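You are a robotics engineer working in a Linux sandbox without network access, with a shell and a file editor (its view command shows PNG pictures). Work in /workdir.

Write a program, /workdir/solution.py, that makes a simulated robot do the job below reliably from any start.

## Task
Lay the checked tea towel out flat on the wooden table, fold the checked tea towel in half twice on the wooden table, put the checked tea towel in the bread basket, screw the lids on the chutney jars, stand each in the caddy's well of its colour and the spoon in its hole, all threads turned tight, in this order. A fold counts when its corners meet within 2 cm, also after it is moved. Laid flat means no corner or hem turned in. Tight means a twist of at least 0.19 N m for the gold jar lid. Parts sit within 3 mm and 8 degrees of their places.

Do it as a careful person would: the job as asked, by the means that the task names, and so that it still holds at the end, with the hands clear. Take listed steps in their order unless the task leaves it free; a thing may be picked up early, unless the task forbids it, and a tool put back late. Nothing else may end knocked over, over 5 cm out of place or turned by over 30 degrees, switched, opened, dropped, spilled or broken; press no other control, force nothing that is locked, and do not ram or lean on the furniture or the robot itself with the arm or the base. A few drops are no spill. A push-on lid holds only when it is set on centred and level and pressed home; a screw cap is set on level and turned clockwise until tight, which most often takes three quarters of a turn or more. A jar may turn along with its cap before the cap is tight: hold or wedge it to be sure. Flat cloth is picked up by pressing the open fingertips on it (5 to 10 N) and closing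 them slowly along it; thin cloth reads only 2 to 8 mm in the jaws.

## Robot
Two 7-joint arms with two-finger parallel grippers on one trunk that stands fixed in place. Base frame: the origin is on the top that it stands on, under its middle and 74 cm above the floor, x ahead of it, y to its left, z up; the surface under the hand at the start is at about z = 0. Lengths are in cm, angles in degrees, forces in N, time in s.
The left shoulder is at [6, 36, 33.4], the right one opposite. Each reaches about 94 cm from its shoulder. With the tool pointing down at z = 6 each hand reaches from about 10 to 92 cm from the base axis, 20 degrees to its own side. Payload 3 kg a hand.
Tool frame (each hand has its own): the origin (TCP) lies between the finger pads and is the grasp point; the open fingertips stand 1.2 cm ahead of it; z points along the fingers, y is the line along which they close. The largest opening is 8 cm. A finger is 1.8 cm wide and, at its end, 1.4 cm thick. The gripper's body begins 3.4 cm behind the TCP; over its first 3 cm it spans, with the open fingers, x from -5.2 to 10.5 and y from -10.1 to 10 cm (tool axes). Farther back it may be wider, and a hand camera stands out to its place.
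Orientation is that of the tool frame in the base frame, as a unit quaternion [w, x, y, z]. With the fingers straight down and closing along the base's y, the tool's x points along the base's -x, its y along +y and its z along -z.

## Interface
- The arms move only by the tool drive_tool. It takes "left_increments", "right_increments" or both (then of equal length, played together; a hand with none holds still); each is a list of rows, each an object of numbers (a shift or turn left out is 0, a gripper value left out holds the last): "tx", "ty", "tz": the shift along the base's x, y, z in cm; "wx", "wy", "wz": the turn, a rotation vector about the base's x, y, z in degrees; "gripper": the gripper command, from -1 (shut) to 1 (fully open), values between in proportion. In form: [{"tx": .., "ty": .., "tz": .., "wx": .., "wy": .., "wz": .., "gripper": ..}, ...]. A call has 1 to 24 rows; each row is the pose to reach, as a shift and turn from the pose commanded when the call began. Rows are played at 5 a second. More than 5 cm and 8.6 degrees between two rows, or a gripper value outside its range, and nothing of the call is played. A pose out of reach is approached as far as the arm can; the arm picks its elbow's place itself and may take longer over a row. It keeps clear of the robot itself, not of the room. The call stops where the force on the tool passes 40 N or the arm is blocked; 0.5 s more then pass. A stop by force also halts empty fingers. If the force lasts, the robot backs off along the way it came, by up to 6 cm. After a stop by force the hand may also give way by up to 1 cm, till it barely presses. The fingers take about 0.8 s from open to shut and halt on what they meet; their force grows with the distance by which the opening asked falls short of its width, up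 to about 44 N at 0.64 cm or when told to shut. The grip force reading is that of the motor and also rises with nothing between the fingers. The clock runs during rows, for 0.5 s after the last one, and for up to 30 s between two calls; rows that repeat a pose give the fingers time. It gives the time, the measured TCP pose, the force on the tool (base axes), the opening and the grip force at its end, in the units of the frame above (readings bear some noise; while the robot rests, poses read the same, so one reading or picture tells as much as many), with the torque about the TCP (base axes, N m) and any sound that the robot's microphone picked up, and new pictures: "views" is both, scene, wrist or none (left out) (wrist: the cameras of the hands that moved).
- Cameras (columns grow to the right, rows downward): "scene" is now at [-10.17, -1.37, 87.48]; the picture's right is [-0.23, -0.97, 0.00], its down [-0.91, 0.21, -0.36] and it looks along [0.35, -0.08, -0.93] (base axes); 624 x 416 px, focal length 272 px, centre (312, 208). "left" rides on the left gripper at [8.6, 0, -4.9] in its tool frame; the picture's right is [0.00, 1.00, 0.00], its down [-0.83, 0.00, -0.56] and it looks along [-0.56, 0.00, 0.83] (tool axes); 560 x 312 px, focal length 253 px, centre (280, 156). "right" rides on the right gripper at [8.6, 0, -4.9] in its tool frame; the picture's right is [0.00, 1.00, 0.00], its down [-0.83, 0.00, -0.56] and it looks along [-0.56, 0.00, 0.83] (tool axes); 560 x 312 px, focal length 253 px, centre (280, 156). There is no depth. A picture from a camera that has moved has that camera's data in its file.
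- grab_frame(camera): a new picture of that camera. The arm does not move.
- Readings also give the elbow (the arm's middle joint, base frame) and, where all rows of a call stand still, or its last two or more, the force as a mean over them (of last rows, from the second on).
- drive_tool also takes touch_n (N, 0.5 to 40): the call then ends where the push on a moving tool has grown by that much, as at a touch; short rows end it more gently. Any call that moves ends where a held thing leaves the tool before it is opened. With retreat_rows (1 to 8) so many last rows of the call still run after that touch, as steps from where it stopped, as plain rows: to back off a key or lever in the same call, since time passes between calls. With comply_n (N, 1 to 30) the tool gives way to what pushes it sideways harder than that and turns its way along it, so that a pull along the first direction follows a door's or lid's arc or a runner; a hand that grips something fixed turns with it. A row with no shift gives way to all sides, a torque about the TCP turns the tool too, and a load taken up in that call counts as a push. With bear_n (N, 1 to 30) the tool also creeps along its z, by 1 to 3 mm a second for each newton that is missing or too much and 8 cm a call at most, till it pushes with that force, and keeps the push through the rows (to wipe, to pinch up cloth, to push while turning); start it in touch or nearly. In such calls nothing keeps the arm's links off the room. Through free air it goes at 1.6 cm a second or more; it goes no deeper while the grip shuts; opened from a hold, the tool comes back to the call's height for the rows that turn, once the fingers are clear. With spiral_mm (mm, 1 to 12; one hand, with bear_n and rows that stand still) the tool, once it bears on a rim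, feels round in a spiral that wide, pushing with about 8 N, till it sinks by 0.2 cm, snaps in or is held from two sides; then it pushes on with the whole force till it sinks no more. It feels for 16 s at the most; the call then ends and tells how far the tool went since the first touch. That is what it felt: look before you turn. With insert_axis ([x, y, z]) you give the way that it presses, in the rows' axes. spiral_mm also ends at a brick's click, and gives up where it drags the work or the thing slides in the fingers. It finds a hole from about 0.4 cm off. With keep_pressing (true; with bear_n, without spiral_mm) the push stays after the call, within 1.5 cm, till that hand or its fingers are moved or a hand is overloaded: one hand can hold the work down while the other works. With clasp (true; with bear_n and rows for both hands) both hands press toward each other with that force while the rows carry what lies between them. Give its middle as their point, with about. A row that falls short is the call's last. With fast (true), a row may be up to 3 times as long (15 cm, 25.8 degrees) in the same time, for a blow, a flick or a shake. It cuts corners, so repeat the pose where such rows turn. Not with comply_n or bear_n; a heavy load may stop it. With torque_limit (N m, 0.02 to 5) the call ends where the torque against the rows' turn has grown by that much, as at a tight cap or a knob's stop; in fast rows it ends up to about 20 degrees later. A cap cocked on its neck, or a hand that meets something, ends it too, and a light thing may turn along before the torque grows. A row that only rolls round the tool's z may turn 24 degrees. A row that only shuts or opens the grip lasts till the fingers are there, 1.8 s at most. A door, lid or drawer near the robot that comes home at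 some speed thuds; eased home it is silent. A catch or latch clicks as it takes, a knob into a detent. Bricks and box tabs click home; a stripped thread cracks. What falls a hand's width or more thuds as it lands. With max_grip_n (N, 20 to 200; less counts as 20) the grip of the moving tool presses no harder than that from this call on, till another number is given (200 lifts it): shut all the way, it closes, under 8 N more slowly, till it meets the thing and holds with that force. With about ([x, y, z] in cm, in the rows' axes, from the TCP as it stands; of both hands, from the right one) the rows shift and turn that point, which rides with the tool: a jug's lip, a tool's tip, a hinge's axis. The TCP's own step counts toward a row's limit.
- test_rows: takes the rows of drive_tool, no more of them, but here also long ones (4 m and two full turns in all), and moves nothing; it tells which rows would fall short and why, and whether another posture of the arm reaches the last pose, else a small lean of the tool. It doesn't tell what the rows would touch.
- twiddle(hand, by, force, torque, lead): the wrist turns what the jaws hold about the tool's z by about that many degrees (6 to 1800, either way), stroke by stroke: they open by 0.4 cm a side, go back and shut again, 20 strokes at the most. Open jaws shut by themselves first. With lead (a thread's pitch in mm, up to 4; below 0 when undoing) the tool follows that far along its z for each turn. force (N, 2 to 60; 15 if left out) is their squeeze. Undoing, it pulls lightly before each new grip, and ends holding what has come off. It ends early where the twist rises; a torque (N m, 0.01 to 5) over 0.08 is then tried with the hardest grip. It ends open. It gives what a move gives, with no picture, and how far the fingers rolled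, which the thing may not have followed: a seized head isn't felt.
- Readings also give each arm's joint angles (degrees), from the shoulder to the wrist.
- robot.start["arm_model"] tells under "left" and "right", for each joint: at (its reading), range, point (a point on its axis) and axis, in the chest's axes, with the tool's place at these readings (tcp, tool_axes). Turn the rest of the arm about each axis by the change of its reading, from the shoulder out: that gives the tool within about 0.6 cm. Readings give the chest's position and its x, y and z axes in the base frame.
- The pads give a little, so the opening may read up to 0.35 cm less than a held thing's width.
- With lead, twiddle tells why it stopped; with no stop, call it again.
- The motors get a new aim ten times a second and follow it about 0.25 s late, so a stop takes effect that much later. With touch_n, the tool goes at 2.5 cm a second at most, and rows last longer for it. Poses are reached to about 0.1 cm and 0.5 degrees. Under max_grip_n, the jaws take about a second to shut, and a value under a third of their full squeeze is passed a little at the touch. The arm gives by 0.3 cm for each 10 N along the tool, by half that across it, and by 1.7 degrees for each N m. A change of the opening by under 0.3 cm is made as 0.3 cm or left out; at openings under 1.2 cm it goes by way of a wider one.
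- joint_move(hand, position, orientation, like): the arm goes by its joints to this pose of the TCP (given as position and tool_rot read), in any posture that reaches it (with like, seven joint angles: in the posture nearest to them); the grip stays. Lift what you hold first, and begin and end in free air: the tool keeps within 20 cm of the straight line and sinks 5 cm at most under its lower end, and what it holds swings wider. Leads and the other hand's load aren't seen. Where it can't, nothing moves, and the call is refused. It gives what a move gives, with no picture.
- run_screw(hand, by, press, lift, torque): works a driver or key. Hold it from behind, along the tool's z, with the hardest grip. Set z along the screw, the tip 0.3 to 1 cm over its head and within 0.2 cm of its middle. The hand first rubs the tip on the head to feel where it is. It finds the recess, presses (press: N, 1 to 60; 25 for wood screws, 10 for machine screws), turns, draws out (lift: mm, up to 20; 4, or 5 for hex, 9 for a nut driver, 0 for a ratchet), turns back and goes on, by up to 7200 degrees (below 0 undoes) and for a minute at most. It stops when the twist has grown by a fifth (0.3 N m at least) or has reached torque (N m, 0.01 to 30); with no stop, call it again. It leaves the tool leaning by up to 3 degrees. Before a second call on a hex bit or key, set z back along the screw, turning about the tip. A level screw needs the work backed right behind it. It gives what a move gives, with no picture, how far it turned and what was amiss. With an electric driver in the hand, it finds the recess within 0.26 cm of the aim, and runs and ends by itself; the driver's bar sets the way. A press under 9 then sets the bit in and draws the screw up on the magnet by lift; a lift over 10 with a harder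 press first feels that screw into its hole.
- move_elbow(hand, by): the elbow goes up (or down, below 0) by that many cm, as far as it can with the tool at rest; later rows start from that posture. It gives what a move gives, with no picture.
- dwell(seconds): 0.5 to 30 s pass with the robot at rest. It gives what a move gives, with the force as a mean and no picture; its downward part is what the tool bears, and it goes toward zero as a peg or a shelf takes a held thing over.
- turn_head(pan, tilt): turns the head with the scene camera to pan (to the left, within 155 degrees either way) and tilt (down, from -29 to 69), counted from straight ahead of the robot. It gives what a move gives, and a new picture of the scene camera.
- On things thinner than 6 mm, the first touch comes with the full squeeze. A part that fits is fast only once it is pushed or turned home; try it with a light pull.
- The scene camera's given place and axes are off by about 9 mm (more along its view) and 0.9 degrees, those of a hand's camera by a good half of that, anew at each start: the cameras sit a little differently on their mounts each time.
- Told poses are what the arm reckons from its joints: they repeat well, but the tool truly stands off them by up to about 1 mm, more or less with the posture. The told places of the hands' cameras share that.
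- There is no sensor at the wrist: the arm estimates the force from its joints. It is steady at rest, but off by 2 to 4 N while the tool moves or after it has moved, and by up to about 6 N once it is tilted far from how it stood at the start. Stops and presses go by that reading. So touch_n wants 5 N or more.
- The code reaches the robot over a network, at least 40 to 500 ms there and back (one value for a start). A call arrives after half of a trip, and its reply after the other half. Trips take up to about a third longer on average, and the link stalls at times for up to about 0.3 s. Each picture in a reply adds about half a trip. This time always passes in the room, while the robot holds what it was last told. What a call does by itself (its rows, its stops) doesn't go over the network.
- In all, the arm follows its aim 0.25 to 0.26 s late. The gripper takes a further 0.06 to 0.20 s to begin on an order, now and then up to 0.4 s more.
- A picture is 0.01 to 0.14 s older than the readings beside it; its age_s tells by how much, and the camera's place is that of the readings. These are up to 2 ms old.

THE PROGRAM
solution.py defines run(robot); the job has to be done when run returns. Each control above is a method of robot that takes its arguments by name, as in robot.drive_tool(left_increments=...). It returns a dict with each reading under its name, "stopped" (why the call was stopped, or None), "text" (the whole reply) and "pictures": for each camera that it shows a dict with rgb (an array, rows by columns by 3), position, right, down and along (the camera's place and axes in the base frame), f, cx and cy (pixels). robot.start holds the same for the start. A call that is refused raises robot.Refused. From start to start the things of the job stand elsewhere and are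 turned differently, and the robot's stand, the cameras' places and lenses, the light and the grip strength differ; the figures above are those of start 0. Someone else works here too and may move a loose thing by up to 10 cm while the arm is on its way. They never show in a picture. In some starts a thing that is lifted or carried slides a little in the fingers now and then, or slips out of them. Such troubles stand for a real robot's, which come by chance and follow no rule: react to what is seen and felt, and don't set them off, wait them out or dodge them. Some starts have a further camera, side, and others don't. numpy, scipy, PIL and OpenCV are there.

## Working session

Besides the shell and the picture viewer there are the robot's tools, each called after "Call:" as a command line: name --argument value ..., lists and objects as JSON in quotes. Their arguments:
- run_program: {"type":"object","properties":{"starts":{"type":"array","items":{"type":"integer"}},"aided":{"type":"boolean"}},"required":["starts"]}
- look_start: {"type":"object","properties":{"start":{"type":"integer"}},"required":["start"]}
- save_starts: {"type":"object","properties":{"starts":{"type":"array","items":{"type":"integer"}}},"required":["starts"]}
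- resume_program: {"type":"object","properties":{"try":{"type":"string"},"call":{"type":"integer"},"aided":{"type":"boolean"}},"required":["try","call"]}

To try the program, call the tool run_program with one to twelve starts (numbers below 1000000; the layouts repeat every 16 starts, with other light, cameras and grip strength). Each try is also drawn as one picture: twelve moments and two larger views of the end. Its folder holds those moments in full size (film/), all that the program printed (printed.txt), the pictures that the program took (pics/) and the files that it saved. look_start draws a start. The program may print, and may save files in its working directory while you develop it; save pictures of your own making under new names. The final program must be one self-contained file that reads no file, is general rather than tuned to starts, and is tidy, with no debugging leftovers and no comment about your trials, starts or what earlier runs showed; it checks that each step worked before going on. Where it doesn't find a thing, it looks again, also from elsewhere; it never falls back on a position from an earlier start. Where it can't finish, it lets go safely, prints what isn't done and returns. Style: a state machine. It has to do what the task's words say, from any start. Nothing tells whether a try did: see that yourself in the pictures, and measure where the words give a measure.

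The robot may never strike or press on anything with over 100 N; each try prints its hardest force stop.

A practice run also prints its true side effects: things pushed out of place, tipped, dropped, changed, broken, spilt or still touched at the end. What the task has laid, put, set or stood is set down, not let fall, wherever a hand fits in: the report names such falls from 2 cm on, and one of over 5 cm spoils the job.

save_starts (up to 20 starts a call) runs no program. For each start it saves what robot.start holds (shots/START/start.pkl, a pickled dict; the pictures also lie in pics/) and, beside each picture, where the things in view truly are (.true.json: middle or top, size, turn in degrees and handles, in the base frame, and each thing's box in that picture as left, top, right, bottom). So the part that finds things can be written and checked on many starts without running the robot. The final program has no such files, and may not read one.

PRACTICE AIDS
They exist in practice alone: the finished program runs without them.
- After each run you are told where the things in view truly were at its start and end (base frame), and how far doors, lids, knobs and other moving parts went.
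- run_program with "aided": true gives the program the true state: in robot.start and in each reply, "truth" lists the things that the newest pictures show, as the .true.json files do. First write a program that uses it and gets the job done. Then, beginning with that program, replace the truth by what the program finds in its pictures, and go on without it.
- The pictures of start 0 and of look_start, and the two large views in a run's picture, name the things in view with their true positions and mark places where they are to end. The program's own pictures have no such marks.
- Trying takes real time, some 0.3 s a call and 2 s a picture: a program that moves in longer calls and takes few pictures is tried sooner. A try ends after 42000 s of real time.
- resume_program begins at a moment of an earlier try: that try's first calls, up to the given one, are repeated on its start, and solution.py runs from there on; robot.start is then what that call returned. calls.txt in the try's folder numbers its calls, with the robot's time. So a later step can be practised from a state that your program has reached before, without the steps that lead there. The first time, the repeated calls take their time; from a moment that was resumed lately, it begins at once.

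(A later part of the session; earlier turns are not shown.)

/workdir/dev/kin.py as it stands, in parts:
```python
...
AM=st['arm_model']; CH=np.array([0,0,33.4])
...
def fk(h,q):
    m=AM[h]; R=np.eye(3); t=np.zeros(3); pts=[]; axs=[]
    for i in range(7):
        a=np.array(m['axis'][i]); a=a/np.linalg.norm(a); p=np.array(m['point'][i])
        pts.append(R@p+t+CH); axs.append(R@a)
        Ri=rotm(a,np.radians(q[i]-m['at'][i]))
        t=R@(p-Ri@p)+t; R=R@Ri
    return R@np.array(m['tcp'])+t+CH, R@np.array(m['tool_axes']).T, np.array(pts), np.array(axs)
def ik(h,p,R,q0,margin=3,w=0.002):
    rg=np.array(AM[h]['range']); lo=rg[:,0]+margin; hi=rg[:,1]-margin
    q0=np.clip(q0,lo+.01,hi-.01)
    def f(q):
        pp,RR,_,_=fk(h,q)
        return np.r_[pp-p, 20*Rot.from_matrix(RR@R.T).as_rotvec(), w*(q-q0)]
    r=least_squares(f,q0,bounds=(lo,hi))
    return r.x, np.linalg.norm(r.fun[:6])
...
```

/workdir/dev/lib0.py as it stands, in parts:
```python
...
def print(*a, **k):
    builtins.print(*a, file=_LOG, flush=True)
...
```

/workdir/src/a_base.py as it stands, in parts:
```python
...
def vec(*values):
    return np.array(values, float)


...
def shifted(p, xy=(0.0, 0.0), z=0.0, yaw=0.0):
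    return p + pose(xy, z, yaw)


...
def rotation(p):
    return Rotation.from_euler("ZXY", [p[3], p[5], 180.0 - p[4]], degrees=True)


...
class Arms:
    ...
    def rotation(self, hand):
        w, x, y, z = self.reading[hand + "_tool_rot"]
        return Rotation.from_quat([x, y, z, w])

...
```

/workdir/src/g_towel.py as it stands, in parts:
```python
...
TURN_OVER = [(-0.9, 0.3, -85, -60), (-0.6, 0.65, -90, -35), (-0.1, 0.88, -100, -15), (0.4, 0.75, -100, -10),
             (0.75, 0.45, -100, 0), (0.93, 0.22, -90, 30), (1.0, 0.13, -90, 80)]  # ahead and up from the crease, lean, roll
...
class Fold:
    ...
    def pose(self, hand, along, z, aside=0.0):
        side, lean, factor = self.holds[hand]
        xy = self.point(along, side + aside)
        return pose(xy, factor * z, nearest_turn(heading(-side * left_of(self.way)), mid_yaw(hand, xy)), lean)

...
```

```bash
cd /workdir && cat dev/dbg.py dev/clib.py dev/flib.py; cat dev/kin.py
```

```text
# ---- dev only
import builtins, time, json, pickle
_LOG = open('log.txt', 'a')
def log(*a): builtins.print(*a, file=_LOG, flush=True)
np.set_printoptions(precision=2, suppress=True, linewidth=200)
TRUTH = {}
_T0 = time.time()
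_call = Arms.call
def _traced(self, name, **kw):
    out = _call(self, name, **kw)
    if out.get('truth'): TRUTH['now'] = out['truth']; TRUTH.setdefault('all', []).append((out.get('time_s'), out['truth']))
    if out.get('stopped') and 'as was asked' not in out['stopped']: log('  STOP', out['time_s'], out['stopped'][:140])
    return out
Arms.call = _traced
def true(name):
    return [t for t in TRUTH.get('now', []) if name in t['name']]
def st(a, h, tag):
    L = a.reading; log(tag, 't', L['time_s'], a.pose(h), 'F', L[h + '_ft_force'], 'Tz', L[h + '_torque'][2], 'w', L[h + '_width'], 'g', L[h + '_gripper_force'], 'j', [round(x) for x in L[h + '_joint angles']])
def variant():
    f = '/workdir/dev/variant.txt'; k = int(open(f).read()); open(f, 'w').write(str(k + 1)); log('variant', k); return k
NCALL = [0]
def _count(robot_call):
    def f(self, *a, **k):
        NCALL[0] += 1; return robot_call(self, *a, **k)
    return f
Arms.call = _count(Arms.call); Arms.reaches = _count(Arms.reaches)
CADDIES = [[22.1, 2.3], [23.9, 1.7], [20.5, 4.9], [20.5, 2.7], [23.6, 2.9], [19.7, 2.0], [20.6, 4.2], [18.1, 4.0], [23.3, 1.8], [20.8, 2.0], [24.1, 3.7], [23.4, 5.2], [22.7, 3.1], [21.2, 2.3], [21.1, 2.8], [20.0, 4.3]]
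def layout():
    c = next(t['centre'][:2] for _, T in TRUTH['all'] for t in T if 'caddy' in t['name'])
    return int(np.linalg.norm(np.array(CADDIES) - c, axis=1).argmin())
_reaches = Arms.reaches; NFAIL = {}
def reaches(self, hand, path):
    t = self.robot.test_rows; box = []
    class R:
        def test_rows(_, **k): box.append(t(**k)); return box[0]
    rb, self.robot = self.robot, R()
    try: r = _reaches(self, hand, path)
    finally: self.robot = rb
    key = self.reading['time_s']; NFAIL[key] = NFAIL.get(key, 0) + (not r)
    if not r and NFAIL[key] < 3: log('    noreach', hand[0], self.pose(hand).round(), '->', np.atleast_2d(path)[-1].round(), [round(x) for x in self.reading[hand + '_joint angles']], box[0][hand + ' hand would fall short'][:130])
    return r
Arms.reaches = reaches
MOUNTS = {}
def tw():
    t = true('towel'); return '' if not t else 'open %.2f top %.1f ' % (t[0]['lies_open'], t[0]['top_z']) + str(t[0]['own_corners']).replace(' ', '')
def instrument(w, T):
    _look = TowelWork.look; _over = TowelWork.look_over
    def look(self, hand, xy, *a, **k):
        return report(self, hand, _look(self, hand, xy, *a, **k))
    def over(self, xy):
        r = _over(self, xy); return r if hasattr(r, 'told') else report(self, 'over', r)
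    TowelWork.look_over = over
    def report(self, hand, r):
        s = ''; r.told = 1
        if r.found:
            b, st = r.rectangle(); s = '%s %.1fx%.1f y%.1f s%.2f e%.2f' % (b.centre, b.depth, b.breadth, b.yaw, st, r.evenness(b) if min(b.depth, b.breadth) > 8 else 0) + ' ' + ' '.join('(%.1f,%.1f|%.2f)' % (*c.xy, c.likeness) for c in r.corners(.6))
        log('   look', hand[0], r.found and r.whole, s, '\n        ', tw(), spreadc() if self.stage > 2 else ''); return r
    TowelWork.look = look
    _p = Worker.pinch
    def pinch(self, g, *a, **k):
        try: return _p(self, g, *a, **k)
        finally: log('   pinch', *['%s %s w%.2f' % (h[0], g[h][[0, 1, 3]], self.width(h)) for h in g])
    Worker.pinch = pinch
    _t = TowelWork.tauten
    def taut(self, l):
        r = _t(self, l); log('   taut %.1f' % r, self.worker.force('left')); return r
    TowelWork.tauten = taut
def machine(w, T, state, limit=14, stop=()):
    n = 0
    while state and n < limit and state.__name__ not in stop:
        n += 1; log(state.__name__, w.reading['time_s'], 'call', NCALL[0])
        try: state = state()
        except Setback as e:
            log('SETBACK', e)
            try: T.recover()
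            except Setback as e: log('SETBACK in recover', e)
            state = T.survey
    log('end', w.reading['time_s'], 'call', NCALL[0], round(time.time() - _T0))
    pickle.dump(TRUTH.get('all'), open('truth.pkl', 'wb'))
def restore(robot):
    """dev/resume.txt: one line per resume, 'rundir stage laid state stop1,stop2'"""
    spec = open('/workdir/dev/resume.txt').read().split('\n')[variant()].split(); log(spec)
    w = Worker(robot); w.reading = dict(w.reading); w.reading['pictures'] = pickle.load(open('/workdir/shots/0/start.pkl', 'rb'))['pictures']
    J = JarWork(w); T = TowelWork(w); instrument(w, T)
    for line in open('/workdir/runs/%s/log.txt' % spec[0]):
        k, _, v = line.partition(' ')
        if k in ('MOUNTS', 'WOOD', 'POSTS'): log(line.strip()); v = eval(v)
        if k == 'MOUNTS':
            for l, m in zip(w.lenses.values(), v): l.mount = np.array(m)
        if k == 'WOOD':
            for l, m in zip(w.lenses.values(), v): l.wood = np.array(m)
        if k == 'POSTS': w.posts = [tuple(p) for p in v]
    T.place = CLEAR_AREA; T.stage = int(spec[1]); T.laid = bool(int(spec[2])); NCALL[0] = int(spec[3])
    if 'left_position' not in w.reading: w.call('dwell', seconds=0.5)
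    return w, J, T, spec[4:]
def see(w, tag):
    w.call('grab_frame', camera='scene'); log('  ', tag, tw())
def watch(w):
    _c, _g = Worker.carry, Worker.grip
    def carry(self, *a, **k):
        _c(self, *a, **k); see(self, 'carried')
    def grip(self, h, o, **k):
        if o == 0: self.view(h)
        _g(self, h, o, **k); log('   grip', h, o, self.width(h))
    Worker.carry, Worker.grip = carry, grip
def spreadc():
    t = true('towel')
    if not t: return ''
    c = np.array(t[0]['own_corners']); return 'SPREAD %.2f' % np.linalg.norm(c[:, None] - c, axis=2).max()
def see(w, tag):
    w.call('grab_frame', camera='scene'); log('  ', tag, tw(), spreadc())
def go(T, n, state='survey'): _wt(T, getattr(T, state), T.survey, n)
def offs(w, tag, cam='scene'):
    w.call('grab_frame', camera=cam); t = true('towel')
    if not t: log('  ', tag, 'unseen'); return
    c = np.array(t[0]['own_corners']); log('  ', tag, 'c2', c[2], *['%d:(%.1f,%.1f,%.1f)' % (i, *(c[i] - c[2])) for i in (3, 0, 1)], spreadc(), 'mid', t[0]['centre'], 'w %.2f %.2f' % (w.width('left'), w.width('right')), 'call', NCALL[0])
import numpy as np, pickle
from scipy.spatial.transform import Rotation as Rot
from scipy.optimize import least_squares
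st=pickle.load(open('/workdir/shots/0/start.pkl','rb'))
AM=st['arm_model']; CH=np.array([0,0,33.4])
def rotm(a,t):
    K=np.array([[0,-a[2],a[1]],[a[2],0,-a[0]],[-a[1],a[0],0]]); return np.eye(3)+np.sin(t)*K+(1-np.cos(t))*K@K
def fk(h,q):
    m=AM[h]; R=np.eye(3); t=np.zeros(3); pts=[]; axs=[]
    for i in range(7):
        a=np.array(m['axis'][i]); a=a/np.linalg.norm(a); p=np.array(m['point'][i])
        pts.append(R@p+t+CH); axs.append(R@a)
        Ri=rotm(a,np.radians(q[i]-m['at'][i]))
        t=R@(p-Ri@p)+t; R=R@Ri
    return R@np.array(m['tcp'])+t+CH, R@np.array(m['tool_axes']).T, np.array(pts), np.array(axs)
def ik(h,p,R,q0,margin=3,w=0.002):
    rg=np.array(AM[h]['range']); lo=rg[:,0]+margin; hi=rg[:,1]-margin
    q0=np.clip(q0,lo+.01,hi-.01)
    def f(q):
        pp,RR,_,_=fk(h,q)
        return np.r_[pp-p, 20*Rot.from_matrix(RR@R.T).as_rotvec(), w*(q-q0)]
    r=least_squares(f,q0,bounds=(lo,hi))
    return r.x, np.linalg.norm(r.fun[:6])
def down(yaw=0.0, lean=0.0, roll=0.0):
    return (Rot.from_euler('z', yaw, degrees=True) * Rot.from_euler('y', -lean, degrees=True) * Rot.from_euler('x', roll, degrees=True)* Rot.from_quat([0, 1, 0, 0]))
if __name__=='__main__':
    print(fk('left',[45.3, -32.5, 14.5, 170.9, 23.4, 50.0, 40.3])[:3])
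    print(fk('right',[-22.3, -98.8, 72.8, 173.7, 76.3, 91.7, -16.0])[:3])
    for z in (1,6,12,20,30,40):
        s=''
        for r in (16,20,22,24,26,28,30,32,34,70,75,80):
            q,e=ik('right',np.array([6+r,-36,z]),down().as_matrix(),np.array([0,10,0,150,0,30,0.]))
            s+=f' r{r}:{e:.1f}({q[1]:.0f},{q[3]:.0f},{q[4]:.0f})'
        print(z,s)
```

```bash
cd /workdir && python3 dev/mont.py /tmp/m.png 2 1.0 runs/170_start37/film/09_341s.png runs/170_start37/film/11_357s.png; cat dev/mont.py dev/m2.py dev/m3.py dev/ed.py; ls runs/170_start37/pics
```

```text
import sys, cv2, numpy as np
# usage: mont.py out cols scale files...
out, cols, sc = sys.argv[1], int(sys.argv[2]), float(sys.argv[3])
ims=[]
for f in sys.argv[4:]:
    im=cv2.imread(f); im=cv2.resize(im,None,fx=sc,fy=sc,interpolation=cv2.INTER_CUBIC if sc>1 else cv2.INTER_AREA)
    cv2.putText(im,'/'.join(f.split('/')[-3::2])[-34:],(3,12),0,0.4,(255,255,0),1); ims.append(im)
H=max(i.shape[0] for i in ims); W=max(i.shape[1] for i in ims)
ims=[cv2.copyMakeBorder(i,0,H-i.shape[0],0,W-i.shape[1],0) for i in ims]
while len(ims)%cols: ims.append(np.zeros_like(ims[0]))
cv2.imwrite(out,np.vstack([np.hstack(ims[i:i+cols]) for i in range(0,len(ims),cols)]))
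import sys,cv2,numpy as np,glob
sys.path.insert(0,'/workdir/dev'); from data import grid
cols,scale=int(sys.argv[1]),float(sys.argv[2]); ims=[];lab=[]
for a in sys.argv[3:]:
    d,sel=a.split(':'); fs=sorted(glob.glob('/workdir/runs/%s*/pics/*.png'%d),key=lambda f:int(f.split('/')[-1].split('_')[0]))
    fs=[f for f in fs if not f.split('/')[-1].startswith('000') and 'scene' not in f]
    for s in sel.split(','):
        f=fs[int(s[1:])] if s[0]=='#' else [f for f in fs if int(f.split('/')[-1].split('_')[0])==int(s)][0]
        ims.append(cv2.resize(cv2.imread(f),None,fx=scale,fy=scale,interpolation=cv2.INTER_AREA)[...,::-1]); lab.append(d+' '+f.split('/')[-1][:-4])
grid(ims,cols,'/tmp/m.png',lab)
import sys,cv2,numpy as np,glob
sys.path.insert(0,'/workdir/dev'); from data import grid
cols,scale=int(sys.argv[1]),float(sys.argv[2]); l,t,r,b=map(int,sys.argv[3].split(',')); ims=[];lab=[]
for a in sys.argv[4:]:
    d,sel=a.split(':'); fs=sorted(glob.glob('/workdir/runs/%s*/pics/*.png'%d),key=lambda f:int(f.split('/')[-1].split('_')[0]))
    fs=[f for f in fs if not f.split('/')[-1].startswith('000') and 'scene' not in f]
    for s in sel.split(','):
        for f in (fs[int(s[1:]):] if s[0]=='>' else [fs[int(s[1:])]] if s[0]=='#' else [f for f in fs if int(f.split('/')[-1].split('_')[0])==int(s)]):
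            im=cv2.resize(cv2.imread(f)[t:b,l:r],None,fx=scale,fy=scale,interpolation=cv2.INTER_CUBIC)
            ims.append((255*(im/255.)**.75).astype(np.uint8)[...,::-1]); lab.append(d+' '+f.split('/')[-1][:-4])
grid(ims,cols,'/tmp/m.png',lab)
class Ed:
    def __init__(s, p): s.p = '/workdir/' + p; s.s = open(s.p).read()
    def __enter__(s): return s
    def __exit__(s, t, *a):
        if t is None: open(s.p, 'w').write(s.s)
    def rep(s, a, b):
        assert s.s.count(a) == 1, (s.s.count(a), a); s.s = s.s.replace(a, b)
    def between(s, a, b, new):
        i = s.s.index(a); j = s.s.index(b, i) if b else len(s.s); s.s = s.s[:i] + new + s.s[j:]
227_scene.json
227_scene.png
230_left.json
230_left.png
240_left.json
240_left.png
249_left.json
249_left.png
257_left.json
257_left.png
```

View /tmp/m.png

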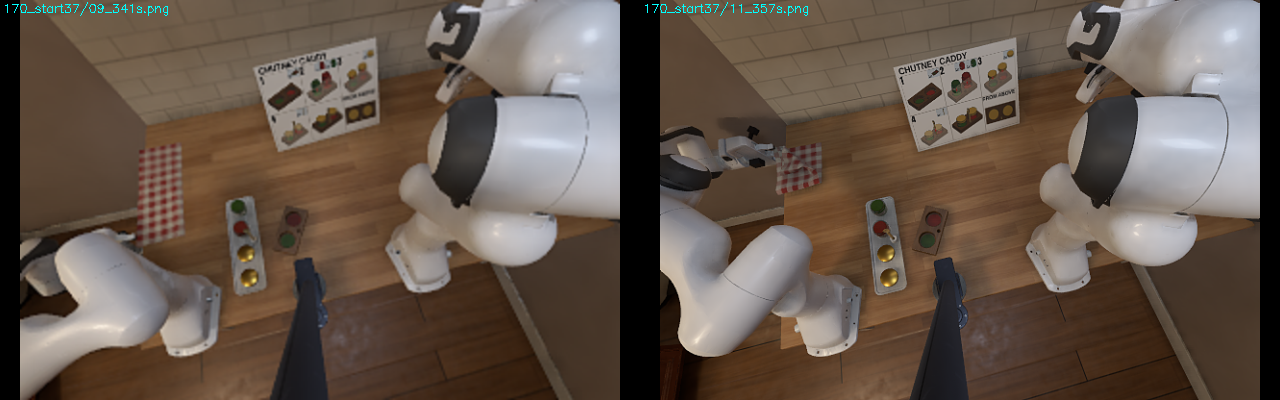

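```bash
cd /workdir && cat > /tmp/k.py <<'E'
import sys; sys.path.insert(0,'dev')
from kin import *
from env import *
print(AM['left']['range'])
q=np.array([20,50,0,80,0,50,0.])
path=[pose((28,52),22,90),pose((28,60),11,90,-90,-80),pose((28,52),0.5,90,-90,-80)]
crease=vec(46.2,52.4);R=18.2
path+=[pose(crease+a*R*vec(1,0),u*R,90,l,r) for a,u,l,r in TURN_OVER]
e=path[-1]
path+=[shifted(e,z=1.2),shifted(e,(0,2.5),1.2),shifted(e,(0,5),1.2),shifted(e,(-3,3),1.2),shifted(e,(-5,5),1.2),pose((60,60),14,90,-90)]
last=pose((40,45),30,90)
for p in path:
    for s in np.linspace(0,1,8)[1:]:
        pp=last+(p-last)*s
        q,er=ik('left',pp[:3],rotation(pp).as_matrix(),q)
    last=p
    print(p.round(1),q.round(),round(er,2), fk('left',q)[2][[3,5]].round())
E
cat dev/env.py; python3 /tmp/k.py
```

```text
import sys,glob; sys.path.insert(0,'/workdir/dev')
from data import pics,grid
for _f in sorted(glob.glob('/workdir/src/[a-y]_*.py')): exec(compile(open(_f).read(),_f,'exec'))
np.set_printoptions(precision=2,suppress=True,linewidth=200)
def tt(T,name): return [t for t in T if name in t['name'] and 'centre' in t]
[[-164.0, 164.0], [-99.0, 99.0], [-164.0, 164.0], [6.0, 174.0], [-164.0, 164.0], [-33.0, 179.0], [-209.0, 119.0]]
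[28. 52. 22. 90.  0.  0.] [ 10. -64. -55. 171. -52.  69.  92.] 0.01 [[-19.  47.  52.]
 [ 19.  52.  43.]]
[ 28.  60.  11.  90. -90. -80.] [  41.  -96. -112.  118.  -22.  107.   -8.] 0.0 [[-12.  62.  27.]
 [ 20.  81.  14.]]
[ 28.   52.    0.5  90.  -90.  -80. ] [  44.  -96. -127.  122.  -29.   95.  -17.] 0.0 [[-12.  62.  25.]
 [ 20.  73.   4.]]
[ 29.8  52.4   5.5  90.  -85.  -60. ] [  44.  -88. -123.  129.  -22.   88.    3.] 0.0 [[-12.  63.  30.]
 [ 20.  72.  10.]]
[ 35.3  52.4  11.8  90.  -90.  -35. ] [  54.  -82. -117.  127.   -9.   88.   28.] 0.0 [[-7. 66. 34.]
 [27. 73. 16.]]
[  44.4   52.4   16.    90.  -100.   -15. ] [  71.  -83. -115.  115.    5.   92.   49.] 0.0 [[ 3. 68. 34.]
 [37. 74. 16.]]
[  53.5   52.4   13.6   90.  -100.   -10. ] [  86.  -89. -115.   98.    8.   92.   54.] 0.0 [[11. 68. 31.]
 [46. 74. 14.]]
[  59.8   52.4    8.2   90.  -100.     0. ] [  99.  -95. -118.   80.    9.   94.   62.] 0.0 [[18. 66. 27.]
 [52. 74.  9.]]
[ 63.1  52.4   4.   90.  -90.   30. ] [ 110.  -91. -125.   71.   11.   92.   87.] 0.0 [[23. 63. 28.]
 [56. 73.  9.]]
[ 64.4  52.4   2.4  90.  -90.   80. ] [ 133.  -76. -161.   67.   47.  102.  116.] 1.6 [[30. 58. 33.]
 [58. 73.  9.]]
[ 64.4  52.4   3.6  90.  -90.   80. ] [ 133.  -74. -161.   69.   47.  102.  116.] 1.63 [[30. 58. 34.]
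 [58. 73. 11.]]
[ 64.4  54.9   3.6  90.  -90.   80. ] [ 131.  -76. -161.   65.   46.  104.  116.] 2.18 [[29. 59. 33.]
 [57. 75. 11.]]
[ 64.4  57.4   3.6  90.  -90.   80. ] [ 130.  -78. -161.   61.   45.  105.  116.] 2.79 [[29. 59. 32.]
 [56. 77. 11.]]
[ 61.4  55.4   3.6  90.  -90.   80. ] [ 129.  -74. -161.   69.   44.  104.  116.] 1.2 [[28. 60. 35.]
 [55. 76. 11.]]
[ 59.4  57.4   3.6  90.  -90.   80. ] [ 126.  -74. -161.   69.   42.  106.  116.] 0.96 [[27. 61. 35.]
 [53. 78. 11.]]
[ 60.  60.  14.  90. -90.   0.] [ 116.  -68. -146.   72.   35.  107.   50.] 0.0 [[24. 63. 39.]
 [53. 81. 20.]]
```

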